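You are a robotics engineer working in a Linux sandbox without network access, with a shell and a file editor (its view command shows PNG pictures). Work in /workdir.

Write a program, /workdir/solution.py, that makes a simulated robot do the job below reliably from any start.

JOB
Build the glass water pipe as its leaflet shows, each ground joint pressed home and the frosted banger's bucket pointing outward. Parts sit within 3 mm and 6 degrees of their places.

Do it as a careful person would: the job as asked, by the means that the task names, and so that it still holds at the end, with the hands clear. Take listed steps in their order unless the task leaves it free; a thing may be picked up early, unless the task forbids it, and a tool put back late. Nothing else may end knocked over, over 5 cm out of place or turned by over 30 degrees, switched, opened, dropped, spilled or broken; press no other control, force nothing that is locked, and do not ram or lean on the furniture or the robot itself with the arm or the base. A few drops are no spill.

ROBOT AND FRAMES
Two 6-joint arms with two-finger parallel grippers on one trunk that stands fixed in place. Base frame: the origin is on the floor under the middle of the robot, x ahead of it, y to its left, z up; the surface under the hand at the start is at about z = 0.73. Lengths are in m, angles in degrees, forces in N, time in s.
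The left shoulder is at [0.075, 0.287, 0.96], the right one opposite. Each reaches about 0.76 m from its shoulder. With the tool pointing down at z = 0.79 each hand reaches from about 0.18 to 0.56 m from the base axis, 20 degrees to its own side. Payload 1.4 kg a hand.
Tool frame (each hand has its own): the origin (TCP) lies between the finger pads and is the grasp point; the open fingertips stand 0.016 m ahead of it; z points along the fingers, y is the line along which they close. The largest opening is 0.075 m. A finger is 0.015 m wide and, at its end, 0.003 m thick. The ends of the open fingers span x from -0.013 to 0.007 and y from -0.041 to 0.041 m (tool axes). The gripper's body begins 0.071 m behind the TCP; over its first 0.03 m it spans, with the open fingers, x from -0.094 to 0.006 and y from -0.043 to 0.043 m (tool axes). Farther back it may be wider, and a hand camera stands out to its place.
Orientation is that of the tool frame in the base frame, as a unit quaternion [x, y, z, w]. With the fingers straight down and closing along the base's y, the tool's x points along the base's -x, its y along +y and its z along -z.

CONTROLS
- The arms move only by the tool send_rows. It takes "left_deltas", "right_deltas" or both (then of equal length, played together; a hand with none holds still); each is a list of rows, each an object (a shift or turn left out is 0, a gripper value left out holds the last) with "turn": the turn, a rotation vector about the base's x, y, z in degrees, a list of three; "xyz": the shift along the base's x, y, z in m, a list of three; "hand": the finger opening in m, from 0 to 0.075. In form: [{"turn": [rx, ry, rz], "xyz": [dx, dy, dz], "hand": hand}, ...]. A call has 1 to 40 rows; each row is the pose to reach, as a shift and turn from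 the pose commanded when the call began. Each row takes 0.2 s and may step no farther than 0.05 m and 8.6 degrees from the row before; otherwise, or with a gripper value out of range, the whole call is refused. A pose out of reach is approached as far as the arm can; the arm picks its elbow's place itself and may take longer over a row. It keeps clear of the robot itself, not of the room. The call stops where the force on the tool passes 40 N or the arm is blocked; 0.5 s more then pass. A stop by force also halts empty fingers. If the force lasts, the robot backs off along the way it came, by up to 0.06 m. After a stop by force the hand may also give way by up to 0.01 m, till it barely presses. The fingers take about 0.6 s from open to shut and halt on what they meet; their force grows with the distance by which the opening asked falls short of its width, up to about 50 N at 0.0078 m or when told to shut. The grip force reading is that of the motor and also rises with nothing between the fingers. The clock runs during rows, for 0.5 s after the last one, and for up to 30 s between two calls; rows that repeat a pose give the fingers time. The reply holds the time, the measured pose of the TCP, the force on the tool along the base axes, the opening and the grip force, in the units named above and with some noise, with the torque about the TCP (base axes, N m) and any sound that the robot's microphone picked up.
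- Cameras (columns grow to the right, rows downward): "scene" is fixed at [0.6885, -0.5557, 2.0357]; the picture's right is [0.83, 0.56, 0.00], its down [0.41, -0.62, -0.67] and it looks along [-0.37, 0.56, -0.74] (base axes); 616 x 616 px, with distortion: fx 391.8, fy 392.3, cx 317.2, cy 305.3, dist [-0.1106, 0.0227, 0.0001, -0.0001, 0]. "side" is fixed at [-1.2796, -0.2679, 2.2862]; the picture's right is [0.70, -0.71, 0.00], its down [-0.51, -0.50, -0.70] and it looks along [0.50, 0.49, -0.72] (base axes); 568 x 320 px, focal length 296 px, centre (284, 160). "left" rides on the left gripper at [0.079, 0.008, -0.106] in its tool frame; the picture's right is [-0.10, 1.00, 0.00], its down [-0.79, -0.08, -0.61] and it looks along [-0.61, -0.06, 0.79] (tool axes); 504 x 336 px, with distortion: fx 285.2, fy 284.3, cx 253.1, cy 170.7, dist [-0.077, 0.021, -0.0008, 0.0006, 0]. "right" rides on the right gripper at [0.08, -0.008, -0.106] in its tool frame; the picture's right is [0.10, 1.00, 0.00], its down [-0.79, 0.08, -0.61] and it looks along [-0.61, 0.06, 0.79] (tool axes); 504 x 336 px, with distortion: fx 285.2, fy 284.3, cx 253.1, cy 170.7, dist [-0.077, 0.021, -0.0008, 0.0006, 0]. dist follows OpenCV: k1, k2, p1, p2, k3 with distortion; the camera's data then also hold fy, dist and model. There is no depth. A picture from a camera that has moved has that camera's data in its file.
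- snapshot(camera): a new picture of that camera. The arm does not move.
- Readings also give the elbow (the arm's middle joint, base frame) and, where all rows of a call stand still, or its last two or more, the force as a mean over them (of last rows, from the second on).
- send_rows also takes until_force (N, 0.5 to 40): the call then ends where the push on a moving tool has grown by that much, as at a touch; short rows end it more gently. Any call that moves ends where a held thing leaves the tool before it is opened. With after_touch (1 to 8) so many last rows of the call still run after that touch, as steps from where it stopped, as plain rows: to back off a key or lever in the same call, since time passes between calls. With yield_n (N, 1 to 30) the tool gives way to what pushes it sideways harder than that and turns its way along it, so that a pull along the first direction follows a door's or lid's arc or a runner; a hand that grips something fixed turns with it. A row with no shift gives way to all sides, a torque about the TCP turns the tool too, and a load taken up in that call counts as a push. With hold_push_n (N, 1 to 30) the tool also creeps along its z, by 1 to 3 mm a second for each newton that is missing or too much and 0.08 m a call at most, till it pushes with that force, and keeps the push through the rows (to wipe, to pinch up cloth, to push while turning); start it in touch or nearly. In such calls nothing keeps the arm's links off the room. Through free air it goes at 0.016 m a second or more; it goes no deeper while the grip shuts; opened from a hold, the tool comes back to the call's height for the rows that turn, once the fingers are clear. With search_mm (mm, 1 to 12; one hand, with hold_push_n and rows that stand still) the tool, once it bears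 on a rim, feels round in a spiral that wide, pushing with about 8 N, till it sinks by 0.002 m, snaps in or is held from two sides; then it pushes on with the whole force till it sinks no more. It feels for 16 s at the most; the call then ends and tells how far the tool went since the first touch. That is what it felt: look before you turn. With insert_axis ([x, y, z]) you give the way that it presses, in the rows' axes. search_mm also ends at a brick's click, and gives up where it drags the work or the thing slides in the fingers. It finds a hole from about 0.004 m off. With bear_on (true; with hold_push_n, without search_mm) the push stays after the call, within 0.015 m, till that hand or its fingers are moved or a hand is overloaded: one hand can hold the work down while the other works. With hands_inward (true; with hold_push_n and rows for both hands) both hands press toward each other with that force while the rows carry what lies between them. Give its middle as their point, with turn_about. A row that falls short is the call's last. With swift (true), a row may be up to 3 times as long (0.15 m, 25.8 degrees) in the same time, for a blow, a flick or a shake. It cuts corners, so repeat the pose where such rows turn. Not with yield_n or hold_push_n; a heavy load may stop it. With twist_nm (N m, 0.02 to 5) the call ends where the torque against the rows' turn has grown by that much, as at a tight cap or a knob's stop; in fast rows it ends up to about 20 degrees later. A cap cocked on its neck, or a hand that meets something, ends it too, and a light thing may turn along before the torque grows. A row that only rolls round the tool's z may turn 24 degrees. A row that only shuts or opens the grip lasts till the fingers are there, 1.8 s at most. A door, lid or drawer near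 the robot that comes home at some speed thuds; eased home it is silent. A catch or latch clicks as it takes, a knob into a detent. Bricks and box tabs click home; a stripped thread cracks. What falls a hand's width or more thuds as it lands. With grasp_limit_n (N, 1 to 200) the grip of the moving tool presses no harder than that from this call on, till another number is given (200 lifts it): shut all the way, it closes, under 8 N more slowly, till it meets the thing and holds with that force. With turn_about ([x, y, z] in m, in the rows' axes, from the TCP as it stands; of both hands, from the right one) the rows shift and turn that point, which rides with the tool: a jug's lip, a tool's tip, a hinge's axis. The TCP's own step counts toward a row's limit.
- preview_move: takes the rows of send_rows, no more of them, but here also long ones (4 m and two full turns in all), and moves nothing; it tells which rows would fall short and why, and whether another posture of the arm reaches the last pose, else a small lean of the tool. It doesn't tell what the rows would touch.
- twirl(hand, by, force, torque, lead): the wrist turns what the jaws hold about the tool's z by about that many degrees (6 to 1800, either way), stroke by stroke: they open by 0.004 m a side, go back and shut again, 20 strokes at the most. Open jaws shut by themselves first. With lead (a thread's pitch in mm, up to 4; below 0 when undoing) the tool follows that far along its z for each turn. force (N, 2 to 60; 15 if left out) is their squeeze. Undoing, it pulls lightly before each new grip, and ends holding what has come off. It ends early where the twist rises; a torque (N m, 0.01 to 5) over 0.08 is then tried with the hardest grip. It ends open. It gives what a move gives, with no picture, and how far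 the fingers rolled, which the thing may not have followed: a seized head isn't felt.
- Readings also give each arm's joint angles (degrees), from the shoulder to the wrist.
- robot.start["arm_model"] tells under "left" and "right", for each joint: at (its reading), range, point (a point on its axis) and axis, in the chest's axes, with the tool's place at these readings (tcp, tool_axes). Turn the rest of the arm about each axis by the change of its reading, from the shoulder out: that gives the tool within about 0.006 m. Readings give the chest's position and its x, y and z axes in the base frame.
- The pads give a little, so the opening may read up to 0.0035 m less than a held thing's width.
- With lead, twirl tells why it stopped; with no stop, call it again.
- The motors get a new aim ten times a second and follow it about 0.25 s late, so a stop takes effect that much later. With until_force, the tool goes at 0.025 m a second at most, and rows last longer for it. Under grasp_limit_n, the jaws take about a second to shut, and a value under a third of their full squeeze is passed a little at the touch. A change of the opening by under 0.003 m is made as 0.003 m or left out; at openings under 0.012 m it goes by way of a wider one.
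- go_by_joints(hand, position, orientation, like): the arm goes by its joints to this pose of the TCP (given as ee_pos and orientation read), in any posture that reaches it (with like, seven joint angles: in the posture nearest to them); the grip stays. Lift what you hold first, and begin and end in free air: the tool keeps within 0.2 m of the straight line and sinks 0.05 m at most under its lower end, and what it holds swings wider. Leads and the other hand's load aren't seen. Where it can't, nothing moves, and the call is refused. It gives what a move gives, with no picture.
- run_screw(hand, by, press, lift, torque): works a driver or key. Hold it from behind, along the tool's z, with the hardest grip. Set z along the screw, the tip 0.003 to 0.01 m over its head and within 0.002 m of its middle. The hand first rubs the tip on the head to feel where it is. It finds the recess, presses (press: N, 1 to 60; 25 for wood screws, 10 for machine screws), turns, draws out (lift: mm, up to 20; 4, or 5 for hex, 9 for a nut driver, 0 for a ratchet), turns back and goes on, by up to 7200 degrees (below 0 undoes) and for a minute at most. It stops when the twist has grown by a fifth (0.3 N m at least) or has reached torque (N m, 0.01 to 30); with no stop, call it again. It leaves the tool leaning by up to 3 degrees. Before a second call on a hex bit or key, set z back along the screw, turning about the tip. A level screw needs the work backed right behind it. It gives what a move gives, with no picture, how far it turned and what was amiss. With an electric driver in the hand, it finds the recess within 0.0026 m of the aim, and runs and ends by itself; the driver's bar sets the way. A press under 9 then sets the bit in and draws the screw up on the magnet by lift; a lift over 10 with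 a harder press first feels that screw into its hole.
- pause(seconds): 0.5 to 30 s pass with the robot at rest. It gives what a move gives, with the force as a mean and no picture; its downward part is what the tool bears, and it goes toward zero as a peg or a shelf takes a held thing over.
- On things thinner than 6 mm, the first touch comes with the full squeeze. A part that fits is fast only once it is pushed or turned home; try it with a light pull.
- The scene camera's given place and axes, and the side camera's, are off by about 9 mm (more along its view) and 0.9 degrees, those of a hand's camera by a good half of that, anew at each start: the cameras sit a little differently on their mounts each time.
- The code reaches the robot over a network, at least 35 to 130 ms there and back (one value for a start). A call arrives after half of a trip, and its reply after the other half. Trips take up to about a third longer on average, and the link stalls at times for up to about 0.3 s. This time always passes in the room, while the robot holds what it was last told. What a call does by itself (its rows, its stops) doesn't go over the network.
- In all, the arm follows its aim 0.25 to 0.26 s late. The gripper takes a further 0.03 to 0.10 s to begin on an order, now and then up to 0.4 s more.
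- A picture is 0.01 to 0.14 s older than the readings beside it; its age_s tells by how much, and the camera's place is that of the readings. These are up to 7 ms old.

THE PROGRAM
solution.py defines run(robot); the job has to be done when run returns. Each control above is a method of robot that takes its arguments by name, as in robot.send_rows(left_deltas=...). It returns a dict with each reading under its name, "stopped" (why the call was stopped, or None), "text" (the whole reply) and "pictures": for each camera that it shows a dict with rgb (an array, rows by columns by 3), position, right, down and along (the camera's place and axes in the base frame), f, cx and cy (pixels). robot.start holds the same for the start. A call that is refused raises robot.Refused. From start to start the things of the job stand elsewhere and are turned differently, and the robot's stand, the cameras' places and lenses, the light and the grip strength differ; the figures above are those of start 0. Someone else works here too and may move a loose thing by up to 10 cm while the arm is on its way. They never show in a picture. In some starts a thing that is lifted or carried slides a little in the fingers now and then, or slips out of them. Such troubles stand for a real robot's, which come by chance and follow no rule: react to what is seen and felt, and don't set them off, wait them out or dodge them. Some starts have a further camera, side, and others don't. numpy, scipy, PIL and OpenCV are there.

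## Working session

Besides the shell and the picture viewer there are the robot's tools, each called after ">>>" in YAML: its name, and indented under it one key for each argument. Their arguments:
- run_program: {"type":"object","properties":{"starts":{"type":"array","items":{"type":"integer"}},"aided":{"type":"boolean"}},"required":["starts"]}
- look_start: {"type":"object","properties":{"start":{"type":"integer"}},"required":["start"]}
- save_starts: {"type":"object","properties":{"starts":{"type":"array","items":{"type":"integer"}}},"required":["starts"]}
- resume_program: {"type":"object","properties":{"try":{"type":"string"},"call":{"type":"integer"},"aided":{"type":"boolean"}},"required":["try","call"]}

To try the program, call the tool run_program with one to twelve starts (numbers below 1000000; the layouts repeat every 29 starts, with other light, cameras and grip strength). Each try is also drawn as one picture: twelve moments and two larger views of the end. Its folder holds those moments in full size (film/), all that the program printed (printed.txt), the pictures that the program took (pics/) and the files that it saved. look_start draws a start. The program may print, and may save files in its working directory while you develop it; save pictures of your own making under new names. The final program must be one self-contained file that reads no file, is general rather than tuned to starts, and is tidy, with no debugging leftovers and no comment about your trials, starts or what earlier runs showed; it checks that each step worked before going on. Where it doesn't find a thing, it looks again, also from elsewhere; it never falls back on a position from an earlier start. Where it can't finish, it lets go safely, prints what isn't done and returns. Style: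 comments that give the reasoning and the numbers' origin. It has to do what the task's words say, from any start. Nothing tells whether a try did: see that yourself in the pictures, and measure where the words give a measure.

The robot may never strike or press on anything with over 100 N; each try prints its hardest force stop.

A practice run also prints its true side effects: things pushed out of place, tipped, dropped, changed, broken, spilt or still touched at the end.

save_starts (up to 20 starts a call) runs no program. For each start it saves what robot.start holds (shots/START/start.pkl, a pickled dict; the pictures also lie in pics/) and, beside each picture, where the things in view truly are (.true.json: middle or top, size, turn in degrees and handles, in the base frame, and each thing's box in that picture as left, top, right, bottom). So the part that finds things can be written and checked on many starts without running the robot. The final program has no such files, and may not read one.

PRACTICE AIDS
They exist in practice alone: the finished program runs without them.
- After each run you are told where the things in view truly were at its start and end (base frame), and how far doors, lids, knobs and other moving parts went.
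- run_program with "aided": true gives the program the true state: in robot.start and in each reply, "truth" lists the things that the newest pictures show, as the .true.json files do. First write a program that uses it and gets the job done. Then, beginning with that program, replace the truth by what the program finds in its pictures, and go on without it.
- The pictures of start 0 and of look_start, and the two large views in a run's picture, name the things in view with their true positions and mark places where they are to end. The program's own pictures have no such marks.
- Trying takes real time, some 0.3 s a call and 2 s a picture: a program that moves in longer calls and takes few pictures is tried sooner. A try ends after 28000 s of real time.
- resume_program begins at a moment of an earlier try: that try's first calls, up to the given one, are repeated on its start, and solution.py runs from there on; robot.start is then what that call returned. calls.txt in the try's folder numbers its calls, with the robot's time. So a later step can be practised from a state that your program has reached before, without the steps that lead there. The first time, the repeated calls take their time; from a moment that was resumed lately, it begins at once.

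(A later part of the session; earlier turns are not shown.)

```bash
cd /workdir && cat src/70_task.py
```

```text
# ----------------------------------------------------------------------------- the job

# Tool place (of the left hand), heading and pitch, from which the cameras together see the bench twice over.
SURVEY = [((0.27, 0.18, 1.05), 0, 15), ((0.26, 0.42, 1.03), 0, 12), ((0.35, 0.42, 0.96), -45, 5)]
# Spots on the left half of the bench for a closer search from the side, which also sees behind things.
SEARCH = [(0.33, 0.16), (0.57, 0.16), (0.55, 0.42), (0.31, 0.42), (0.44, 0.27), (0.66, 0.30), (0.44, 0.03), (0.44, 0.55)]
GRIP_FORCE = 45  # N; holds against the hardest push
SOFT_FORCE = 10  # N; for the lid, which is rubber and loses its shape in a hard grip
MOST_TRIES = 6   # at any one part
SNAP_PUSH = 15   # N; the 11 or 12 at which a ground joint snaps, and what the joints' friction takes up
TOUCH = 3.5      # N; more than the joints' friction shows in the force along z


class Setback(Exception):
    """A step did not come off. The part is then taken up anew from what the cameras show."""


class Builder:
    def __init__(self, robot):
        self.world = World()
        self.hands = Hands(robot, self.world)
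        self.eyes = Eyes(self.world, self.hands)
        self.planner = Planner(self.world)
        self.arms = list(self.world.arms.values())
        self.parts = [self.world.bodies[name] for name in SEATS]
        self.home, self.attempt = set(), frame()  # attempt: the tool pose that was last made for

    # ---- getting about

    def other(self, arm):
        return self.world.arms[-arm.side]

    def load(self, arm):
        return next((part for part in self.parts if part.parent is arm), None)

    def go(self, arm, pose, opening=None):
        """Take the tool to a pose by a clear way, with the other arm parked if it is in that way."""
        if opening is not None and not self.set_opening(arm, opening):
            raise Setback("there is no room to move the fingers")
        legs, other = self.planner.route(arm, pose, -2 * MM), self.other(arm)
        if (legs is None or min(room.min() for _, room in legs) < 0.02) and not self.load(other) and self.park(other):
            legs = self.planner.route(arm, pose, -2 * MM)
        if legs is None:
            raise Setback("there is no clear way")
        if not self.hands.follow(arm, legs):
            raise Setback("the arm was stopped on its way")

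    def try_going(self, arm, pose):
        """Like go, for poses in the open that can be done without. Tells whether the arm got there."""
        legs = None if pose is None else self.planner.route(arm, pose, 0.015)
        return legs is not None and self.hands.follow(arm, legs)

    def set_opening(self, arm, opening):
        """Open or narrow empty fingers where nothing is between or beside them: here, higher up or else parked."""
        if abs(opening - arm.opening) < 3 * MM:  # the gripper makes no smaller change
            return True
        for pose in (arm.pose, shifted(arm.pose, 0.04 * UP), PARK[arm.side]):
            room = self.planner.room(arm, np.array([pose] * 5), np.linspace(arm.opening, opening, 5), sweep=())
            if room.min() > 0.012 and (pose is arm.pose or self.try_going(arm, pose)):
                return self.hands.fingers(arm, opening)
        return False

    def park(self, arm):
        """Tells whether the arm had to move for it."""
        return length((arm.pose - PARK[arm.side])[:3, 3]) > 0.03 and self.try_going(arm, PARK[arm.side])

    def aim_at(self, arm, target, distance, **options):
        """Bring a free hand's camera to bear on the target. Tells whether there was a way to."""
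        return self.set_opening(arm, 0.075) and self.try_going(arm, self.planner.viewpoint(arm, target, distance, **options))

    def glide(self, arm, pose, **options):
        if not self.hands.glide(arm, pose, **options):
            raise Setback("the arm was stopped")

    def settle(self, arm, pose, within):
        if not self.hands.settle(arm, pose, within):
            raise Setback("something is in the hand's way")

    # ---- finding the parts

    def survey(self, wanted):
        """Look over the bench from one place after another until all that is wanted has been found."""
        eyes, older, free = self.eyes, [], [arm for arm in self.arms if not self.load(arm)]
        for count, stop in enumerate(SURVEY + SEARCH):
            for arm in free:
                mirror = np.array([1, arm.side, 1])
                if stop in SURVEY:
                    place, yaw, pitch = stop
                    self.try_going(arm, frame(place * mirror, tool_axes(yaw * arm.side * DEG, pitch * DEG)))
                    self.set_opening(arm, 0.075)
                else:
                    self.aim_at(arm, np.r_[stop, TABLE_Z + 0.02] * mirror, 0.27, unlike=[np.array([1.0, 0, -1])])
            views = eyes.look(*free)
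            eyes.revise(older)
            eyes.find_fixtures(views, older)
            if count >= 2:
                eyes.fill_racks([part for part in self.parts if part.lost and part not in self.home], views + older)
                for body in [body for body in wanted if body.lost and body not in self.home]:
                    eyes.find(body, views + older, least=0.68 - 0.03 * count)
            older += frozen(views)
            if not any(body.lost for body in wanted):
                return True
        return False

    def examine(self, body):
        """Look at a body closely from two sides. Tells whether it is there, or was found nearby."""
        older, sights = [], []
        for _ in range(2):
            spot = body.centre
            for arm in sorted(self.arms, key=lambda arm: length(spot - SHOULDER[arm.side])):
                if not self.load(arm) and self.aim_at(arm, spot, 0.12 + 1.4 * body.radius, unlike=sights, ignore=[body]):
                    views = self.eyes.look(arm)
                    body.missed = body.lost or not self.eyes.confirm(body, views)
                    if body.missed or body.parent is None and body.name in SEATS:
                        self.eyes.find(body, views + older)
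                    sights.append(spot - arm.camera[:3, 3])
                    older += frozen(views)
                    break
        return not body.lost

    def locate(self, body):
        """Make sure of where a body is that stands free, or that was not at its place."""
        for _ in range(2):
            if body.parent and not body.lost or body.known and self.examine(body):
                return
            if not self.survey([body]):
                break
        raise Setback("%s not found" % body.name)

    def expect(self, part, views):
        """Check that the views show the part, which may have moved a little with its rack or by itself."""
        support = part if part.parent is None else self.world.base if self.world.in_socket(part) else part.parent
        if self.world.agreement(views, part) < 0.7 and self.eyes.refute(support, views):
            support.missed = True
        elif not self.eyes.confirm(part, views):
            part.missed = True
        if part.lost:
            raise Setback("it is not where it was")

    # ---- handling

    def take(self, part, move):
        """Close the fingers on the part, correcting the aim by the hand's own camera as it comes nearer."""
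        arm, world = move.arm, self.world
        self.attempt = part.pose @ move.grip
        self.go(arm, backed_off(part.pose @ move.grip), move.width + move.spare)
        self.expect(part, self.eyes.look(arm))
        shift, rotvec = between(self.attempt, part.pose @ move.grip)
        if length(shift) > 0.015 or length(rotvec) > 12 * DEG:
            raise Setback("it is not where the grip was planned for")
        self.settle(arm, backed_off(part.pose @ move.grip, BACK_OFF - 0.01), 2 * MM)
        self.glide(arm, part.pose @ move.grip, stride=0.01)
        for _ in range(2):
            self.eyes.look(arm)
            off = length(between(arm.pose, part.pose @ move.grip)[0])
            self.settle(arm, part.pose @ move.grip, 1 * MM)
            if off < 5 * MM:
                break
        self.hands.fingers(arm, 0, grasp_limit_n=SOFT_FORCE if BLACK in part.looks else GRIP_FORCE)
        # The pads give by up to 3.5 mm, and the glass is not quite the round shape that it is taken for.
        if not -6 * MM < arm.opening - move.width < 2.5 * MM:
            self.let_go(arm, max(arm.opening, move.width))
            part.missed = not world.in_socket(part)
            raise Setback("the fingers did not close on it as planned")
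        # The pads centre the part and square it to them; only its place and tilt along them remain as seen.
        shift, rotvec = between(frame(), inverse(arm.pose) @ part.pose @ move.grip)
        held = arm.pose @ frame(shift * (1, 0, 1), turn(rotvec * (0, 1, 0))) @ inverse(move.grip)
        world.put(part, arm, held, (1.5, 0.5, 1.5, 1.5, 2.5, 1.5), arm.pose)

    def let_go(self, arm, width):
        self.hands.fingers(arm, width + SPARE)
        self.hands.glide(arm, backed_off(arm.pose))

    def holds(self, part):
        """The thinnest stretch of any part is 8 mm across."""
        return isinstance(part.parent, Arm) and part.parent.opening > 5 * MM

    def watch(self, part, arms):
        """Look at the part in the hand, which may have slid between the fingers or out of them."""
        if not self.holds(part):
            raise Setback("it slipped out of the fingers")
        held, views = part.local, self.eyes.look(*arms)
        self.eyes.confirm(part, views)
        if self.world.agreement(views, part) < 0.5:
            self.eyes.follow_swing(part, views)
        # The hand can make up for a small swing on the spot; after a large one it needs another grip.
        if length(between(held, part.local)[1]) > 25 * DEG:
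            raise Setback("it has swung round in the fingers")
        return views

    def lower(self, part, goal, height):
        """Lower the part until it is this high over its goal, or meets something."""
        arm = part.parent
        for _ in range(15):
            left = min((part.pose - goal)[2, 3] - height, 0.02)
            if (left < 2 * MM or not self.hands.glide(arm, shifted(arm.pose, -left * UP), stride=0.005, still=3)
                    or self.hands.force(arm)[2] > TOUCH):
                break

    def set_down(self, part, goal):
        arm, self.attempt = part.parent, goal @ inverse(part.local)
        self.go(arm, shifted(self.attempt, 0.03 * UP))
        for height in (0.015, 0.006):
            self.watch(part, [arm])
            self.hands.settle(arm, shifted(goal, height * UP) @ inverse(part.local), 2 * MM)
        self.lower(part, goal, -2 * MM)
        self.world.put(part, None, shifted(part.pose, (goal - part.pose)[2, 3] * UP), 2 * LYING)
        self.let_go(arm, arm.opening)

    def shove(self, part):
        """Push a loose part out of a corner in which the fingers cannot get round it."""
        stroke = None if part.parent else self.planner.stroke(part)
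        if stroke is None:
            raise Setback("no grip on it is within reach")
        arm, first, last = stroke
        self.go(arm, backed_off(first), 0.0)
        self.glide(arm, first, stride=0.01)
        self.settle(arm, first, 2 * MM)
        part.missed = True
        self.hands.glide(arm, last, stride=0.004)
        self.glide(arm, backed_off(arm.pose))

    # ---- making a joint

    def over_seat(self, part, goal, shift):
        """The tool's pose that holds the part shifted from its seat as now known, with the spin of goal."""
        seat = self.world.seat(part)
        axes = seat if not part.round and self.faces_out(part, goal, 20) else goal
        return frame(seat[:3, 3] + shift, axes[:3, :3]) @ inverse(part.local)

    def faces_out(self, part, pose, degrees):
        """Whether the banger's bucket points outward at this pose; a round part has no wrong way round."""
        return part.round or abs(wrapped(heading(pose[:3, 1]) - heading(self.world.base.pose[:3, 1]))) < degrees * DEG

    def miss(self, part):
        return (part.pose - self.world.seat(part))[:3, 3]

    def watch_joint(self, part, cameras):
        """Like watch. Tells whether the base is still there, as far as the cameras can say."""
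        base = self.world.base
        base.missed = self.eyes.refute(base, self.watch(part, cameras))
        return not base.missed

    def present(self, part, goal, tried):
        """Hold the part 22 mm clear over its socket and bring the other hand's camera to watch from the side, and from
        another one than those tried. Gives the arms whose cameras see the joint: none if the base has gone."""
        arm, world = part.parent, self.world
        parent, _, depth = SEATS[part.name]
        height = (CLEAR_HEIGHTS[part.name] + 0.022) * UP
        self.go(arm, self.over_seat(part, goal, height))
        if not self.watch_joint(part, [arm]):
            return []
        mouth = carry(world.seat(part), (depth + 5) * MM * UP)
        watching = self.aim_at(self.other(arm), mouth, 0.19, unlike=[mouth - arm.camera[:3, 3], UP] + tried,
                               ignore=[part, world.bodies[parent]], sweep=(0, -height, -height - BACK_OFF * arm.pose[:3, 2]))
        tried.append(mouth - self.other(arm).camera[:3, 3])
        return self.arms if watching else [arm]

    def line_up(self, part, goal, cameras, ledge, offset):
        """Bring the part to 4 mm over the ledge, down a funnel that narrows as the aim improves.
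        Tells whether the base stayed in its place."""
        for _ in range(4):
            if not self.watch_joint(part, cameras):
                return False
            miss = self.miss(part) - offset
            aside = length(miss[:2])
            height = (CLEAR_HEIGHTS[part.name] if aside > 2.5 * MM and miss[2] > CLEAR_HEIGHTS[part.name] else ledge) + 4 * MM
            near = miss[2] < ledge + 12 * MM and aside < 2.5 * MM
            target = self.over_seat(part, goal, offset + (height + (0 if near else 4 * MM)) * UP)
            if not self.hands.settle(part.parent, target, 0.6 * MM) or near:
                break
        return True

    def enter(self, part, goal, cameras, ledge, go):
        """Lower the part past a ledge into the socket, and tell whether it went in. If it lands on the rim, it is lifted
        and tried again, offset by the miss that the cameras show, or else to each side in turn, farther with each go."""
        arm, offset, snaps = part.parent, np.zeros(3), self.hands.snaps
        for attempt in range(5):
            if not self.line_up(part, goal, cameras, ledge, offset):
                break
            hovering = self.hands.aim[arm]
            self.lower(part, self.world.seat(part), max(ledge - 0.012, 0))
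            self.watch(part, cameras)
            miss = self.miss(part)
            if miss[2] < ledge - min(6.5 * MM, ledge / 2) and length(miss[:2]) < 6 * MM or self.hands.snaps > snaps:
                return True
            self.eyes.doubt(self.world.base, 0.5)
            self.hands.aim_for(arm, hovering)
            self.glide(arm, shifted(arm.pose, 6 * MM * UP))
            side = turn((attempt + 4 * go) * 137.5 * DEG * UP)[:, 0] * (1.5 + 0.7 * go) * MM  # the golden angle spreads evenly
            offset = offset - 0.7 * miss * (1, 1, 0) if 1.2 * MM < length(miss[:2]) < 4 * MM and attempt % 2 == 0 else side
        return False

    def withdraw(self, part):
        """Lift the part straight up by 25 mm, or for as far as it takes to get it out of its socket."""
        miss = self.miss(part)
        rise = CLEAR_HEIGHTS[part.name] + 0.02 - miss[2] if length(miss[:2]) < 0.02 else 0
        self.hands.glide(part.parent, shifted(part.parent.pose, max(rise, 0.025) * UP), stride=0.008)

    def insert(self, part, goal):
        """Get the part into its socket, with a fresh look for the base before another go. Gives the watching arms."""
        tried = []
        for go in range(3):
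            cameras = self.present(part, goal, tried)
            if cameras and all(self.enter(part, goal, cameras, ledge, go) for ledge in LEDGES[part.name]):
                return cameras
            self.withdraw(part)
            self.park(part.parent)
            self.locate(self.world.base)
        raise Setback("its foot did not find the socket")

    def press_home(self, part, goal, push, regripped):
        """Lower the part to its seat and press with growing force until the joint snaps home. Gives that force.
        A first grip that cannot give the force for the snap would only rock the pipe, and just sets the part in."""
        arm, hands, snaps = part.parent, self.hands, self.hands.snaps
        if self.miss(part)[2] > 8 * MM:
            hands.glide(arm, self.over_seat(part, goal, 5 * MM * UP), stride=0.005, still=3)
        if hands.force(arm)[2] < TOUCH:
            self.lower(part, self.world.seat(part), -4 * MM)
        rest, resting, lags = hands.aim[arm], hands.force(arm)[2], lag_per_newton(arm.points, arm.axes, part.pose[:3, 3])
        most, force = min(30, push, MOST_LAG / abs(lags).max()), resting
        if part.name in DROP_IN or most < SNAP_PUSH and not regripped:
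            most = min(most, 6)
        while hands.snaps == snaps and force < most - 1:
            force = min(force + 4, most)
            if not hands.aim_for(arm, rest + (force - resting) * lags, stride=0.003, still=3):
                break
        hands.aim_for(arm, arm.q, stride=0.008)  # aimed at where they are, the joints neither push nor pull
        return force

    def join(self, part, move, in_socket):
        """Make the joint, let go and check the result. A ground joint is home when it has been heard to snap,
        or else when it sits right after a second and firm push."""
        snaps, self.attempt = self.hands.snaps, move.goal @ move.grip
        cameras = [move.arm] if in_socket else self.insert(part, move.goal)
        force = 0
        if not self.faces_out(part, part.pose, 4):
            self.lower(part, self.world.seat(part), 2 * MM)  # once it has snapped home, it cannot be turned
        elif self.hands.snaps == snaps:
            force = self.press_home(part, move.goal, move.push, in_socket)
        self.eyes.doubt(self.world.base, 0.7)
        snapped = self.hands.snaps > snaps
        if not snapped and not (self.watch_joint(part, cameras) and self.at_seat(part)):
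            raise Setback("it does not go down into its socket")
        self.leave_in_socket(part)
        views = self.eyes.look(*cameras)
        part.missed = not self.eyes.confirm(part, views) and not snapped
        if snapped or in_socket and force > FIRM_PUSH and self.sits_right(part):
            self.home.add(part)
        self.audit(views)

    def at_seat(self, part):
        """Whether the part is deep enough in its socket to stay there."""
        miss, depth = self.miss(part), SEATS[part.name][2] * MM
        return length(miss[:2]) < 6 * MM and abs(miss[2]) < depth - max(4 * MM, 0.35 * depth)

    def put_in_socket(self, part):
        pose, seat = part.pose, self.world.seat(part)
        pose = frame(seat[:3, 3], swing(pose[:3, 2], seat[:3, 2]) @ pose[:3, :3])
        self.world.put(part, self.world.bodies[SEATS[part.name][0]], pose, 1.5 * IN_SOCKET, seat)

    def leave_in_socket(self, part):
        arm = part.parent
        self.put_in_socket(part)
        self.let_go(arm, arm.opening + 2 * MM)
        self.eyes.doubt(self.world.base, 0.3)

    def sits_right(self, part):
        """The job's own tolerance."""
        return (not part.lost and length(self.miss(part)) < 3 * MM and angle_between(part.pose[:3, 2], UP) < 6 * DEG
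                and self.faces_out(part, part.pose, 6))

    def audit(self, views):
        """A part that only lies in its socket can be knocked askew again, for as long as nothing covers it."""
        for part in [part for part in self.parts if part in self.home and part.name in DROP_IN]:
            apart = np.array([(other.pose - part.pose)[:3, 3] for other in self.home])
            if not ((length(apart[:, :2]) < 0.02) & (apart[:, 2] > 0)).any():
                part.missed = self.eyes.refute(part, views)
                if not self.sits_right(part):
                    self.home.remove(part)

    # ---- the leaflet's steps

    def recover(self, part):
        """Leave nothing in the hands and both arms parked."""
        arm = part.parent
        if self.holds(part) and self.at_seat(part):
            self.leave_in_socket(part)  # it may be fast already, and lifting it would lift the pipe
        for _ in range(3):
            if self.holds(part):
                try:
                    self.withdraw(part)
                    self.park(self.other(arm))
                    self.set_down(part, self.planner.put_down(part))
                except (Setback, ValueError):
                    self.planner.failed.append(self.attempt)
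        if self.holds(part):
            self.lower(part, frame(TABLE_Z * UP), 0)  # onto whatever is below
        if isinstance(part.parent, Arm):
            self.let_go(arm, arm.opening)
            part.parent = part.local = None
        for arm in self.arms:
            self.park(arm)

    def settled_in(self, part):
        """Whether a part that only drops in lies right in its socket, on a closer look if need be."""
        if not self.sits_right(part):
            self.eyes.doubt(part, 4)
            self.examine(part)
        return self.sits_right(part)

    def install(self, part):
        """One try at a part: by way of stopovers on the table if need be, and with a new grip for the push."""
        world = self.world
        for earlier in range(5):
            for body in (world.base, world.racks[SLOTS[part.name][0]]):
                if body.lost:
                    self.locate(body)
            self.locate(part)
            if part.parent is None and self.at_seat(part):
                self.put_in_socket(part)
            if world.in_socket(part) and part.name in DROP_IN and self.settled_in(part):
                self.home.add(part)
                return
            if part.lost:
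                continue
            in_socket = world.in_socket(part) and part.name not in DROP_IN and self.faces_out(part, part.pose, 4)
            move = self.planner.next_move(part, SPARE, earlier) or self.planner.next_move(part, LEAST_SPARE, earlier)
            if move is None:
                self.shove(part)
                continue
            self.take(part, move)
            if not in_socket:
                self.glide(move.arm, shifted(move.arm.pose, LIFT * UP), stride=0.01)
            if move.to_seat:
                self.join(part, move, in_socket)
                self.park(self.other(move.arm))
            else:
                self.watch(part, [move.arm])
                self.set_down(part, move.goal)
            if part in self.home:
                return
        raise Setback("it has not gone home")

    def pending(self):
        """What is left of the first step that is not complete."""
        steps = ([part for part in map(self.world.bodies.get, step) if part not in self.home] for step in STEPS)
        return next(filter(None, steps), [])

    def inspect(self):
        """Look the finished pipe over from both sides."""
        for arm in self.arms:
            self.aim_at(arm, carry(self.world.base.pose, (0, 0.07 * arm.side, 0.18)), 0.25, unlike=[UP])
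        views = self.eyes.look(*self.arms)
        self.eyes.confirm(self.world.base, views)
        self.audit(views)

    def build(self):
        self.survey(list(self.world.bodies.values()))
        tries = dict.fromkeys(self.parts, 0)
        while any(tries[part] < MOST_TRIES for part in self.pending()):
            part = min(self.pending(), key=tries.get)
            tries[part] += 1
            try:
                self.install(part)
            except (Setback, ValueError) as setback:  # the latter where a fit or a search has nothing to go on
                print("%s: %s" % (part.name, setback))
                self.planner.failed.append(self.attempt)
                self.recover(part)
            if not self.pending():
                self.inspect()

    def finish(self):
        for part in filter(None, map(self.load, self.arms)):
            self.recover(part)
        for arm in self.arms:
            self.park(arm)


def run(robot):
    builder = Builder(robot)
    try:
        builder.build()
    except Exception as error:  # even so the hands let go safely, and what is left undone is told
        print("Stopped: %r" % error)
    builder.finish()
    left = [part.name for part in builder.parts if part not in builder.home]
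    print("Not done: " + ", ".join(left) if left else "The pipe is built.")
```

```bash
cd /workdir && ./mk.sh devtask.py && wc -c solution.py && grep -n "truth" src/*.py | head
```

```text
197362 solution.py
```

>>> run_program:
  starts: [1479,1480,1484,1486,1490,1492,1493,1494,1501,1502,1505,1507]
  aided: true

```text
start 1479: the program ran to its end; ended at 917 s after 632 calls; force stops 0; side effects: none; picture: runs/022_start1479/film.png
truly, at the start (base frame, m): honeycomb diffuser middle [0.343, 0.215, 0.757], turned -92.0 degrees; honeycomb diffuser middle [0.358, -0.321, 0.757], turned -103.0 degrees; banger liner middle [0.389, -0.189, 0.752], turned -103.0 degrees; bubble cap middle [0.374, -0.255, 0.771], turned -103.0 degrees; bowl lid middle [0.345, 0.283, 0.764], turned -92.0 degrees; long downstem middle [0.467, 0.212, 0.774], turned -92.0 degrees; reclaim catcher middle [0.499, -0.147, 0.745], turned -15.0 degrees; blue chamber middle [0.479, -0.349, 0.778], turned -103.0 degrees; small ash catcher middle [0.469, 0.28, 0.777], turned -92.0 degrees; frosted banger middle [0.444, -0.226, 0.765], turned -103.0 degrees; short downstem middle [0.405, 0.213, 0.766], turned -92.0 degrees; green chamber middle [0.471, 0.348, 0.778], turned -92.0 degrees; round bowl middle [0.407, 0.281, 0.762], turned -92.0 degrees; straight mouthpiece middle [0.494, -0.282, 0.787], turned -103.0 degrees; second bamboo rack middle [0.434, -0.269, 0.744], turned -103.0 degrees; pipe base middle [0.448, 0.02, 0.772], turned -90.0 degrees
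truly, at the end (base frame, m): banger liner middle [0.448, -0.103, 0.881], turned -94.0 degrees; bubble cap middle [0.449, -0.104, 0.911], turned -91.0 degrees; bowl lid middle [0.448, 0.099, 0.95], turned -107.0 degrees; long downstem middle [0.449, 0.1, 0.793], turned -104.0 degrees; reclaim catcher middle [0.448, -0.06, 0.821], turned -159.0 degrees; blue chamber middle [0.448, 0.02, 0.835], turned -57.0 degrees; small ash catcher middle [0.449, 0.1, 0.852], turned -113.0 degrees; frosted banger middle [0.448, -0.085, 0.861], turned -91.0 degrees; short downstem middle [0.449, 0.1, 0.884], turned -105.0 degrees; green chamber middle [0.448, 0.02, 0.895], turned -135.0 degrees; round bowl middle [0.449, 0.1, 0.92], turned -105.0 degrees; straight mouthpiece middle [0.448, 0.02, 0.964], turned -68.0 degrees; first bamboo rack middle [0.407, 0.281, 0.744], turned -92.0 degrees; second bamboo rack middle [0.434, -0.269, 0.744], turned -103.0 degrees; teal t-shirt middle [0.651, -0.532, 0.774], its own corners (two of the hem, then the upper outer ends) [[0.643, -0.438, 0.733], [0.67, -0.542, 0.732], [0.522, -0.451, 0.742], [0.71, -0.463, 0.731]], the middle of its top edge [0.619, -0.642, 0.734], 12% lying open
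632 left [] clock 916 cpu 119 real 1631 pics 202

start 1480: the program ran to its end; ended at 1128 s after 774 calls; force stops 0; side effects: none; picture: runs/022_start1480/film.png
truly, at the start (base frame, m): honeycomb diffuser middle [0.432, 0.266, 0.757], turned -78.0 degrees; honeycomb diffuser middle [0.438, -0.287, 0.757], turned -89.0 degrees; banger liner middle [0.436, -0.151, 0.752], turned -89.0 degrees; bubble cap middle [0.437, -0.219, 0.771], turned -89.0 degrees; bowl lid middle [0.417, 0.332, 0.764], turned -78.0 degrees; long downstem middle [0.574, 0.22, 0.74], turned -96.0 degrees; reclaim catcher middle [0.56, -0.149, 0.771], turned -89.0 degrees; small ash catcher middle [0.436, 0.501, 0.748], turned 168.0 degrees; frosted banger middle [0.498, -0.175, 0.765], turned -89.0 degrees; short downstem middle [0.492, 0.279, 0.766], turned -78.0 degrees; green chamber middle [0.524, 0.425, 0.778], turned -78.0 degrees; round bowl middle [0.389, 0.447, 0.742], turned 43.0 degrees; straight mouthpiece middle [0.561, -0.217, 0.787], turned -89.0 degrees; first bamboo rack middle [0.478, 0.345, 0.744], turned -78.0 degrees; second bamboo rack middle [0.499, -0.218, 0.744], turned -89.0 degrees
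truly, at the end (base frame, m): banger liner middle [0.499, -0.053, 0.881], turned -77.0 degrees; bubble cap middle [0.5, -0.052, 0.911], turned -76.0 degrees; bowl lid middle [0.499, 0.15, 0.95], turned -100.0 degrees; long downstem middle [0.499, 0.15, 0.793], turned 151.0 degrees; reclaim catcher middle [0.499, -0.01, 0.821], turned -56.0 degrees; blue chamber middle [0.499, 0.07, 0.835], turned -55.0 degrees; small ash catcher middle [0.499, 0.15, 0.852], turned 96.0 degrees; frosted banger middle [0.499, -0.034, 0.861], turned -89.0 degrees; short downstem middle [0.499, 0.15, 0.884], turned -93.0 degrees; green chamber middle [0.499, 0.07, 0.895], turned -113.0 degrees; round bowl middle [0.499, 0.15, 0.92], turned -109.0 degrees; straight mouthpiece middle [0.499, 0.07, 0.964], turned -55.0 degrees; first bamboo rack middle [0.481, 0.345, 0.744], turned -79.0 degrees; second bamboo rack middle [0.499, -0.218, 0.744], turned -89.0 degrees
774 left [] clock 1127 cpu 155 real 2031 pics 242

start 1484: the program ran to its end; ended at 1082 s after 680 calls; force stops 0; side effects: none; picture: runs/022_start1484/film.png
truly, at the start (base frame, m): honeycomb diffuser middle [0.43, 0.271, 0.757], turned -90.0 degrees; honeycomb diffuser middle [0.417, -0.271, 0.757], turned -95.0 degrees; banger liner middle [0.428, -0.136, 0.752], turned -95.0 degrees; bubble cap middle [0.422, -0.204, 0.771], turned -95.0 degrees; bowl lid middle [0.43, 0.339, 0.764], turned -90.0 degrees; reclaim catcher middle [0.552, -0.146, 0.771], turned -95.0 degrees; blue chamber middle [0.54, -0.282, 0.778], turned -95.0 degrees; small ash catcher middle [0.554, 0.34, 0.777], turned -90.0 degrees; frosted banger middle [0.494, -0.111, 0.764], turned -67.0 degrees; short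 downstem middle [0.326, 0.462, 0.741], turned -28.0 degrees; green chamber middle [0.553, 0.408, 0.778], turned -90.0 degrees; round bowl middle [0.492, 0.34, 0.762], turned -89.0 degrees; straight mouthpiece middle [0.546, -0.214, 0.787], turned -95.0 degrees; first bamboo rack middle [0.492, 0.34, 0.744], turned -90.0 degrees; second bamboo rack middle [0.484, -0.209, 0.744], turned -95.0 degrees
truly, at the end (base frame, m): banger liner middle [0.5, -0.053, 0.881], turned -73.0 degrees; bubble cap middle [0.5, -0.053, 0.911], turned -74.0 degrees; bowl lid middle [0.499, 0.15, 0.95], turned -111.0 degrees; long downstem middle [0.499, 0.15, 0.793], turned -170.0 degrees; reclaim catcher middle [0.499, -0.01, 0.821], turned -60.0 degrees; blue chamber middle [0.499, 0.07, 0.835], turned -53.0 degrees; small ash catcher middle [0.499, 0.15, 0.852], turned -112.0 degrees; frosted banger middle [0.499, -0.034, 0.861], turned -89.0 degrees; short downstem middle [0.499, 0.15, 0.884], turned 154.0 degrees; green chamber middle [0.499, 0.07, 0.895], turned -129.0 degrees; round bowl middle [0.499, 0.15, 0.92], turned -104.0 degrees; straight mouthpiece middle [0.499, 0.07, 0.964], turned -65.0 degrees; first bamboo rack middle [0.492, 0.34, 0.744], turned -89.0 degrees; second bamboo rack middle [0.484, -0.209, 0.744], turned -95.0 degrees
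680 left [] clock 1082 cpu 147 real 1895 pics 214

start 1486: the program ran to its end; ended at 1061 s after 694 calls; force stops 0; side effects: none; picture: runs/022_start1486/film.png
truly, at the start (base frame, m): honeycomb diffuser middle [0.34, 0.21, 0.757], turned -92.0 degrees; honeycomb diffuser middle [0.405, -0.369, 0.757], turned -79.0 degrees; banger liner middle [0.38, -0.235, 0.752], turned -79.0 degrees; bubble cap middle [0.393, -0.302, 0.771], turned -79.0 degrees; bowl lid middle [0.343, 0.278, 0.764], turned -92.0 degrees; long downstem middle [0.383, 0.126, 0.74], turned 76.0 degrees; reclaim catcher middle [0.502, -0.213, 0.771], turned -79.0 degrees; blue chamber middle [0.527, -0.346, 0.778], turned -79.0 degrees; small ash catcher middle [0.467, 0.273, 0.777], turned -92.0 degrees; frosted banger middle [0.446, -0.248, 0.765], turned -79.0 degrees; short downstem middle [0.452, 0.119, 0.74], turned -10.0 degrees; green chamber middle [0.469, 0.341, 0.778], turned -92.0 degrees; round bowl middle [0.405, 0.276, 0.762], turned -92.0 degrees; straight mouthpiece middle [0.514, -0.279, 0.787], turned -79.0 degrees; second bamboo rack middle [0.454, -0.291, 0.744], turned -79.0 degrees; first bamboo rack middle [0.405, 0.276, 0.744], turned -92.0 degrees
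truly, at the end (base frame, m): banger liner middle [0.449, -0.154, 0.881], turned -60.0 degrees; bubble cap middle [0.449, -0.154, 0.911], turned -61.0 degrees; bowl lid middle [0.449, 0.049, 0.95], turned -170.0 degrees; long downstem middle [0.449, 0.05, 0.793], turned -107.0 degrees; reclaim catcher middle [0.448, -0.11, 0.821], turned -56.0 degrees; blue chamber middle [0.448, -0.03, 0.835], turned -9.0 degrees; small ash catcher middle [0.449, 0.05, 0.852], turned -116.0 degrees; frosted banger middle [0.448, -0.135, 0.861], turned -90.0 degrees; short downstem middle [0.449, 0.05, 0.884], turned 160.0 degrees; green chamber middle [0.448, -0.03, 0.895], turned -136.0 degrees; round bowl middle [0.449, 0.05, 0.92], turned -107.0 degrees; straight mouthpiece middle [0.448, -0.03, 0.964], turned -58.0 degrees; first bamboo rack middle [0.405, 0.276, 0.744], turned -92.0 degrees; second bamboo rack middle [0.453, -0.291, 0.744], turned -79.0 degrees
694 left [] clock 1061 cpu 136 real 1861 pics 222

start 1490: the program ran to its end; ended at 897 s after 626 calls; force stops 0; side effects: none; picture: runs/022_start1490/film.png
truly, at the start (base frame, m): honeycomb diffuser middle [0.313, 0.192, 0.757], turned -87.0 degrees; honeycomb diffuser middle [0.342, -0.309, 0.757], turned -88.0 degrees; banger liner middle [0.337, -0.173, 0.752], turned -88.0 degrees; bubble cap middle [0.339, -0.241, 0.771], turned -88.0 degrees; bowl lid middle [0.309, 0.26, 0.764], turned -87.0 degrees; long downstem middle [0.294, 0.367, 0.77], turned 159.0 degrees; reclaim catcher middle [0.46, -0.168, 0.771], turned -88.0 degrees; blue chamber middle [0.466, -0.304, 0.778], turned -88.0 degrees; small ash catcher middle [0.433, 0.267, 0.777], turned -87.0 degrees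; frosted banger middle [0.399, -0.195, 0.765], turned -88.0 degrees; short downstem middle [0.377, 0.44, 0.741], turned 14.0 degrees; green chamber middle [0.429, 0.335, 0.778], turned -87.0 degrees; round bowl middle [0.371, 0.264, 0.762], turned -87.0 degrees; straight mouthpiece middle [0.463, -0.236, 0.787], turned -88.0 degrees; pipe base middle [0.398, 0.02, 0.772], turned -90.0 degrees; second bamboo rack middle [0.401, -0.238, 0.744], turned -88.0 degrees
truly, at the end (base frame, m): banger liner middle [0.398, -0.103, 0.881], turned -56.0 degrees; bubble cap middle [0.397, -0.103, 0.911], turned -67.0 degrees; bowl lid middle [0.398, 0.1, 0.95], turned -18.0 degrees; long downstem middle [0.398, 0.1, 0.793], turned 113.0 degrees; reclaim catcher middle [0.398, -0.06, 0.821], turned -51.0 degrees; blue chamber middle [0.398, 0.02, 0.835], turned -55.0 degrees; small ash catcher middle [0.398, 0.1, 0.852], turned -117.0 degrees; frosted banger middle [0.398, -0.084, 0.861], turned -90.0 degrees; short downstem middle [0.398, 0.1, 0.884], turned -151.0 degrees; green chamber middle [0.398, 0.02, 0.895], turned -137.0 degrees; round bowl middle [0.398, 0.1, 0.92], turned -104.0 degrees; straight mouthpiece middle [0.398, 0.02, 0.964], turned -62.0 degrees; first bamboo rack middle [0.371, 0.264, 0.744], turned -87.0 degrees; second bamboo rack middle [0.401, -0.238, 0.744], turned -88.0 degrees; teal t-shirt middle [0.601, -0.532, 0.774], its own corners (two of the hem, then the upper outer ends) [[0.593, -0.438, 0.733], [0.62, -0.542, 0.732], [0.472, -0.451, 0.742], [0.66, -0.463, 0.731]], the middle of its top edge [0.569, -0.642, 0.734], 12% lying open
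626 left [] clock 897 cpu 128 real 1616 pics 200

start 1492: the program ran to its end; ended at 969 s after 662 calls; force stops 0; side effects: none; picture: runs/022_start1492/film.png
truly, at the start (base frame, m): honeycomb diffuser middle [0.382, 0.332, 0.757], turned -76.0 degrees; banger liner middle [0.426, -0.108, 0.752], turned -81.0 degrees; bubble cap middle [0.437, -0.175, 0.771], turned -81.0 degrees; bowl lid middle [0.366, 0.398, 0.764], turned -76.0 degrees; long downstem middle [0.515, 0.321, 0.77], turned -93.0 degrees; reclaim catcher middle [0.548, -0.088, 0.771], turned -81.0 degrees; blue chamber middle [0.571, -0.222, 0.778], turned -81.0 degrees; small ash catcher middle [0.487, 0.427, 0.777], turned -76.0 degrees; frosted banger middle [0.491, -0.122, 0.765], turned -81.0 degrees; short downstem middle [0.443, 0.347, 0.766], turned -76.0 degrees; green chamber middle [0.47, 0.493, 0.778], turned -76.0 degrees; round bowl middle [0.426, 0.413, 0.762], turned -76.0 degrees; straight mouthpiece middle [0.56, -0.155, 0.787], turned -81.0 degrees; pipe base middle [0.498, 0.12, 0.772], turned -90.0 degrees; first bamboo rack middle [0.426, 0.413, 0.744], turned -76.0 degrees; second bamboo rack middle [0.498, -0.165, 0.744], turned -81.0 degrees
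truly, at the end (base frame, m): banger liner middle [0.499, -0.004, 0.881], turned -72.0 degrees; bowl lid middle [0.499, 0.199, 0.95], turned -111.0 degrees; long downstem middle [0.498, 0.2, 0.793], turned -101.0 degrees; reclaim catcher middle [0.499, 0.04, 0.821], turned -50.0 degrees; blue chamber middle [0.499, 0.12, 0.835], turned -37.0 degrees; small ash catcher middle [0.498, 0.2, 0.852], turned -111.0 degrees; frosted banger middle [0.498, 0.016, 0.861], turned -90.0 degrees; short downstem middle [0.498, 0.2, 0.884], turned -97.0 degrees; green chamber middle [0.499, 0.12, 0.895], turned -119.0 degrees; round bowl middle [0.498, 0.2, 0.92], turned -101.0 degrees; straight mouthpiece middle [0.499, 0.12, 0.964], turned -63.0 degrees; first bamboo rack middle [0.426, 0.413, 0.744], turned -76.0 degrees; second bamboo rack middle [0.497, -0.165, 0.744], turned -80.0 degrees
662 left [] clock 968 cpu 127 real 1787 pics 210

start 1493: the program ran to its end; ended at 923 s after 658 calls; force stops 0; side effects: none; picture: runs/022_start1493/film.png
truly, at the start (base frame, m): honeycomb diffuser middle [0.283, 0.155, 0.757], turned -79.0 degrees; honeycomb diffuser middle [0.32, -0.383, 0.757], turned -91.0 degrees; banger liner middle [0.323, -0.247, 0.752], turned -91.0 degrees; bubble cap middle [0.322, -0.315, 0.771], turned -91.0 degrees; bowl lid middle [0.27, 0.222, 0.764], turned -79.0 degrees; long downstem middle [0.405, 0.179, 0.774], turned -79.0 degrees; reclaim catcher middle [0.519, -0.207, 0.745], turned -60.0 degrees; blue chamber middle [0.444, -0.386, 0.778], turned -91.0 degrees; small ash catcher middle [0.392, 0.245, 0.777], turned -79.0 degrees; frosted banger middle [0.399, -0.219, 0.764], turned -96.0 degrees; short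 downstem middle [0.344, 0.167, 0.766], turned -79.0 degrees; green chamber middle [0.379, 0.312, 0.778], turned -79.0 degrees; round bowl middle [0.331, 0.234, 0.762], turned -79.0 degrees; straight mouthpiece middle [0.446, -0.318, 0.787], turned -91.0 degrees; second bamboo rack middle [0.384, -0.316, 0.744], turned -91.0 degrees; pipe base middle [0.398, -0.03, 0.772], turned -90.0 degrees
truly, at the end (base frame, m): banger liner middle [0.399, -0.154, 0.881], turned -81.0 degrees; bubble cap middle [0.4, -0.154, 0.911], turned 5.0 degrees; bowl lid middle [0.399, 0.05, 0.95], turned -119.0 degrees; long downstem middle [0.398, 0.05, 0.793], turned -102.0 degrees; reclaim catcher middle [0.398, -0.11, 0.821], turned -179.0 degrees; blue chamber middle [0.398, -0.03, 0.835], turned -59.0 degrees; small ash catcher middle [0.398, 0.05, 0.852], turned -108.0 degrees; frosted banger middle [0.398, -0.135, 0.861], turned -90.0 degrees; short downstem middle [0.398, 0.05, 0.884], turned -82.0 degrees; green chamber middle [0.398, -0.03, 0.895], turned -139.0 degrees; round bowl middle [0.398, 0.05, 0.92], turned -104.0 degrees; straight mouthpiece middle [0.398, -0.03, 0.964], turned -47.0 degrees; second bamboo rack middle [0.384, -0.316, 0.744], turned -91.0 degrees; first bamboo rack middle [0.331, 0.234, 0.744], turned -79.0 degrees; teal t-shirt middle [0.601, -0.582, 0.774], its own corners (two of the hem, then the upper outer ends) [[0.593, -0.488, 0.733], [0.62, -0.592, 0.732], [0.472, -0.501, 0.742], [0.66, -0.513, 0.731]], the middle of its top edge [0.569, -0.692, 0.734], 12% lying open
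658 left [] clock 923 cpu 133 real 1730 pics 212

start 1494: the program ran to its end; ended at 997 s after 684 calls; force stops 0; side effects: none; picture: runs/022_start1494/film.png
truly, at the start (base frame, m): honeycomb diffuser middle [0.443, 0.238, 0.757], turned -90.0 degrees; honeycomb diffuser middle [0.421, -0.267, 0.757], turned -98.0 degrees; banger liner middle [0.376, -0.079, 0.743], turned -143.0 degrees; bubble cap middle [0.431, -0.2, 0.771], turned -98.0 degrees; bowl lid middle [0.443, 0.306, 0.764], turned -90.0 degrees; long downstem middle [0.347, 0.229, 0.74], turned -159.0 degrees; reclaim catcher middle [0.366, -0.134, 0.745], turned 91.0 degrees; blue chamber middle [0.543, -0.285, 0.778], turned -98.0 degrees; small ash catcher middle [0.567, 0.306, 0.777], turned -90.0 degrees; frosted banger middle [0.498, -0.166, 0.765], turned -98.0 degrees; short downstem middle [0.505, 0.238, 0.766], turned -90.0 degrees; green chamber middle [0.567, 0.374, 0.778], turned -90.0 degrees; round bowl middle [0.505, 0.306, 0.762], turned -90.0 degrees; straight mouthpiece middle [0.553, -0.218, 0.787], turned -98.0 degrees; second bamboo rack middle [0.492, -0.209, 0.744], turned -98.0 degrees; first bamboo rack middle [0.505, 0.306, 0.744], turned -90.0 degrees
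truly, at the end (base frame, m): banger liner middle [0.499, -0.053, 0.881], turned 138.0 degrees; bubble cap middle [0.499, -0.052, 0.911], turned -90.0 degrees; bowl lid middle [0.499, 0.15, 0.95], turned -99.0 degrees; long downstem middle [0.5, 0.15, 0.793], turned -138.0 degrees; reclaim catcher middle [0.499, -0.01, 0.821], turned -127.0 degrees; blue chamber middle [0.499, 0.07, 0.835], turned -60.0 degrees; small ash catcher middle [0.5, 0.15, 0.852], turned -120.0 degrees; frosted banger middle [0.499, -0.034, 0.861], turned -91.0 degrees; short downstem middle [0.5, 0.15, 0.884], turned -90.0 degrees; green chamber middle [0.499, 0.07, 0.895], turned -125.0 degrees; round bowl middle [0.5, 0.15, 0.92], turned -113.0 degrees; straight mouthpiece middle [0.499, 0.07, 0.964], turned -76.0 degrees; first bamboo rack middle [0.505, 0.306, 0.744], turned -90.0 degrees; second bamboo rack middle [0.492, -0.209, 0.744], turned -98.0 degrees
684 left [] clock 997 cpu 125 real 1899 pics 221

start 1501: the program ran to its end; ended at 1034 s after 709 calls; force stops 0; side effects: none; picture: runs/022_start1501/film.png
truly, at the start (base frame, m): honeycomb diffuser middle [0.427, 0.229, 0.757], turned -87.0 degrees; honeycomb diffuser middle [0.458, -0.322, 0.757], turned -75.0 degrees; banger liner middle [0.421, -0.191, 0.752], turned -75.0 degrees; bubble cap middle [0.44, -0.257, 0.771], turned -75.0 degrees; bowl lid middle [0.423, 0.297, 0.764], turned -87.0 degrees; long downstem middle [0.413, 0.405, 0.77], turned 23.0 degrees; reclaim catcher middle [0.541, -0.158, 0.771], turned -75.0 degrees; blue chamber middle [0.577, -0.289, 0.778], turned -75.0 degrees; small ash catcher middle [0.547, 0.304, 0.777], turned -87.0 degrees; frosted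 banger middle [0.488, -0.199, 0.765], turned -75.0 degrees; short downstem middle [0.496, 0.166, 0.741], turned -164.0 degrees; green chamber middle [0.543, 0.372, 0.778], turned -87.0 degrees; round bowl middle [0.485, 0.301, 0.762], turned -87.0 degrees; straight mouthpiece middle [0.559, -0.224, 0.787], turned -75.0 degrees; first bamboo rack middle [0.485, 0.301, 0.744], turned -87.0 degrees; second bamboo rack middle [0.499, -0.24, 0.744], turned -75.0 degrees
truly, at the end (base frame, m): banger liner middle [0.499, -0.104, 0.881], turned -67.0 degrees; bubble cap middle [0.499, -0.104, 0.911], turned -51.0 degrees; bowl lid middle [0.499, 0.1, 0.95], turned -118.0 degrees; long downstem middle [0.499, 0.1, 0.793], turned -27.0 degrees; reclaim catcher middle [0.498, -0.06, 0.821], turned -62.0 degrees; blue chamber middle [0.499, 0.02, 0.835], turned 31.0 degrees; small ash catcher middle [0.499, 0.1, 0.852], turned -120.0 degrees; frosted banger middle [0.499, -0.085, 0.861], turned -89.0 degrees; short downstem middle [0.499, 0.1, 0.884], turned 132.0 degrees; green chamber middle [0.499, 0.02, 0.895], turned -137.0 degrees; round bowl middle [0.499, 0.1, 0.92], turned -119.0 degrees; straight mouthpiece middle [0.499, 0.02, 0.964], turned -54.0 degrees; first bamboo rack middle [0.485, 0.301, 0.744], turned -87.0 degrees; second bamboo rack middle [0.499, -0.241, 0.744], turned -74.0 degrees
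709 left [] clock 1034 cpu 120 real 1875 pics 225

start 1502: the program ran to its end; ended at 960 s after 671 calls; force stops 0; side effects: none; picture: runs/022_start1502/film.png
truly, at the start (base frame, m): honeycomb diffuser middle [0.382, 0.188, 0.757], turned -90.0 degrees; honeycomb diffuser middle [0.366, -0.373, 0.757], turned -90.0 degrees; banger liner middle [0.366, -0.237, 0.752], turned -90.0 degrees; bubble cap middle [0.366, -0.305, 0.771], turned -90.0 degrees; bowl lid middle [0.382, 0.256, 0.764], turned -90.0 degrees; long downstem middle [0.506, 0.188, 0.774], turned -90.0 degrees; reclaim catcher middle [0.31, -0.092, 0.745], turned 160.0 degrees; blue chamber middle [0.49, -0.373, 0.778], turned -90.0 degrees; small ash catcher middle [0.506, 0.256, 0.777], turned -90.0 degrees; frosted banger middle [0.428, -0.262, 0.765], turned -90.0 degrees; short downstem middle [0.284, 0.104, 0.741], turned 158.0 degrees; green chamber middle [0.505, 0.324, 0.778], turned -90.0 degrees; round bowl middle [0.268, 0.3, 0.742], turned 168.0 degrees; straight mouthpiece middle [0.49, -0.305, 0.787], turned -90.0 degrees; second bamboo rack middle [0.428, -0.305, 0.744], turned -90.0 degrees; pipe base middle [0.448, -0.03, 0.772], turned -90.0 degrees
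truly, at the end (base frame, m): banger liner middle [0.448, -0.153, 0.881], turned -86.0 degrees; bubble cap middle [0.448, -0.153, 0.911], turned -77.0 degrees; bowl lid middle [0.448, 0.05, 0.95], turned -123.0 degrees; long downstem middle [0.448, 0.05, 0.793], turned -113.0 degrees; reclaim catcher middle [0.448, -0.11, 0.821], turned -146.0 degrees; blue chamber middle [0.448, -0.03, 0.835], turned -62.0 degrees; small ash catcher middle [0.448, 0.05, 0.852], turned -122.0 degrees; frosted banger middle [0.448, -0.135, 0.861], turned -90.0 degrees; short downstem middle [0.448, 0.05, 0.884], turned -134.0 degrees; green chamber middle [0.448, -0.03, 0.895], turned -128.0 degrees; round bowl middle [0.448, 0.05, 0.92], turned 173.0 degrees; straight mouthpiece middle [0.448, -0.03, 0.964], turned -66.0 degrees; second bamboo rack middle [0.428, -0.305, 0.744], turned -90.0 degrees; first bamboo rack middle [0.444, 0.256, 0.744], turned -90.0 degrees
671 left [] clock 960 cpu 123 real 1783 pics 215

start 1505: the program ran to its end; ended at 1044 s after 762 calls; force stops 0; side effects: none; picture: runs/022_start1505/film.png
truly, at the start (base frame, m): honeycomb diffuser middle [0.416, 0.327, 0.757], turned -90.0 degrees; honeycomb diffuser middle [0.416, -0.223, 0.757], turned -90.0 degrees; banger liner middle [0.416, -0.087, 0.752], turned -90.0 degrees; bubble cap middle [0.416, -0.155, 0.771], turned -90.0 degrees; bowl lid middle [0.416, 0.395, 0.764], turned -90.0 degrees; long downstem middle [0.353, 0.268, 0.74], turned 123.0 degrees; reclaim catcher middle [0.54, -0.087, 0.771], turned -90.0 degrees; blue chamber middle [0.54, -0.223, 0.778], turned -90.0 degrees; small ash catcher middle [0.54, 0.395, 0.777], turned -90.0 degrees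; frosted banger middle [0.478, -0.112, 0.765], turned -90.0 degrees; short downstem middle [0.324, 0.521, 0.741], turned -149.0 degrees; green chamber middle [0.54, 0.463, 0.778], turned -90.0 degrees; round bowl middle [0.478, 0.395, 0.762], turned -90.0 degrees; straight mouthpiece middle [0.54, -0.155, 0.787], turned -90.0 degrees; pipe base middle [0.498, 0.12, 0.772], turned -90.0 degrees; second bamboo rack middle [0.478, -0.155, 0.744], turned -90.0 degrees
truly, at the end (base frame, m): banger liner middle [0.499, -0.003, 0.881], turned -83.0 degrees; bubble cap middle [0.5, -0.002, 0.911], turned -78.0 degrees; bowl lid middle [0.499, 0.2, 0.95], turned -116.0 degrees; long downstem middle [0.499, 0.2, 0.793], turned -162.0 degrees; reclaim catcher middle [0.499, 0.04, 0.821], turned -48.0 degrees; blue chamber middle [0.499, 0.12, 0.835], turned -55.0 degrees; small ash catcher middle [0.499, 0.2, 0.852], turned -115.0 degrees; frosted banger middle [0.499, 0.016, 0.861], turned -90.0 degrees; short downstem middle [0.499, 0.2, 0.884], turned -155.0 degrees; green chamber middle [0.499, 0.12, 0.895], turned -123.0 degrees; round bowl middle [0.499, 0.2, 0.92], turned -118.0 degrees; straight mouthpiece middle [0.499, 0.12, 0.964], turned -68.0 degrees; first bamboo rack middle [0.478, 0.395, 0.744], turned -90.0 degrees; second bamboo rack middle [0.478, -0.155, 0.744], turned -90.0 degrees
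762 left [] clock 1044 cpu 130 real 1910 pics 243

start 1507: the program ran to its end; ended at 1021 s after 678 calls; force stops 0; side effects: none; picture: runs/022_start1507/film.png
truly, at the start (base frame, m): honeycomb diffuser middle [0.407, 0.22, 0.74], turned -74.0 degrees; honeycomb diffuser middle [0.427, -0.275, 0.757], turned -93.0 degrees; banger liner middle [0.434, -0.139, 0.752], turned -93.0 degrees; bubble cap middle [0.43, -0.207, 0.771], turned -93.0 degrees; bowl lid middle [0.457, 0.357, 0.764], turned -86.0 degrees; long downstem middle [0.595, 0.225, 0.74], turned 80.0 degrees; reclaim catcher middle [0.557, -0.146, 0.771], turned -93.0 degrees; blue chamber middle [0.551, -0.281, 0.778], turned -93.0 degrees; small ash catcher middle [0.381, 0.418, 0.769], turned -82.0 degrees; frosted banger middle [0.494, -0.167, 0.765], turned -93.0 degrees; short downstem middle [0.523, 0.293, 0.766], turned -86.0 degrees; green chamber middle [0.576, 0.433, 0.778], turned -86.0 degrees; round bowl middle [0.519, 0.361, 0.762], turned -86.0 degrees; straight mouthpiece middle [0.554, -0.213, 0.787], turned -93.0 degrees; first bamboo rack middle [0.519, 0.361, 0.744], turned -86.0 degrees; second bamboo rack middle [0.492, -0.21, 0.744], turned -93.0 degrees
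truly, at the end (base frame, m): banger liner middle [0.498, -0.053, 0.881], turned -85.0 degrees; bubble cap middle [0.498, -0.052, 0.911], turned -71.0 degrees; bowl lid middle [0.499, 0.15, 0.95], turned -120.0 degrees; long downstem middle [0.498, 0.15, 0.793], turned -116.0 degrees; reclaim catcher middle [0.498, -0.01, 0.821], turned -52.0 degrees; blue chamber middle [0.498, 0.07, 0.835], turned -49.0 degrees; small ash catcher middle [0.498, 0.15, 0.852], turned -128.0 degrees; frosted banger middle [0.498, -0.034, 0.861], turned -91.0 degrees; short downstem middle [0.498, 0.15, 0.884], turned -107.0 degrees; green chamber middle [0.498, 0.07, 0.895], turned -137.0 degrees; round bowl middle [0.498, 0.15, 0.92], turned -121.0 degrees; straight mouthpiece middle [0.498, 0.07, 0.964], turned -74.0 degrees; first bamboo rack middle [0.519, 0.361, 0.744], turned -86.0 degrees; second bamboo rack middle [0.492, -0.21, 0.744], turned -93.0 degrees
678 left [] clock 1021 cpu 130 real 1899 pics 216
```

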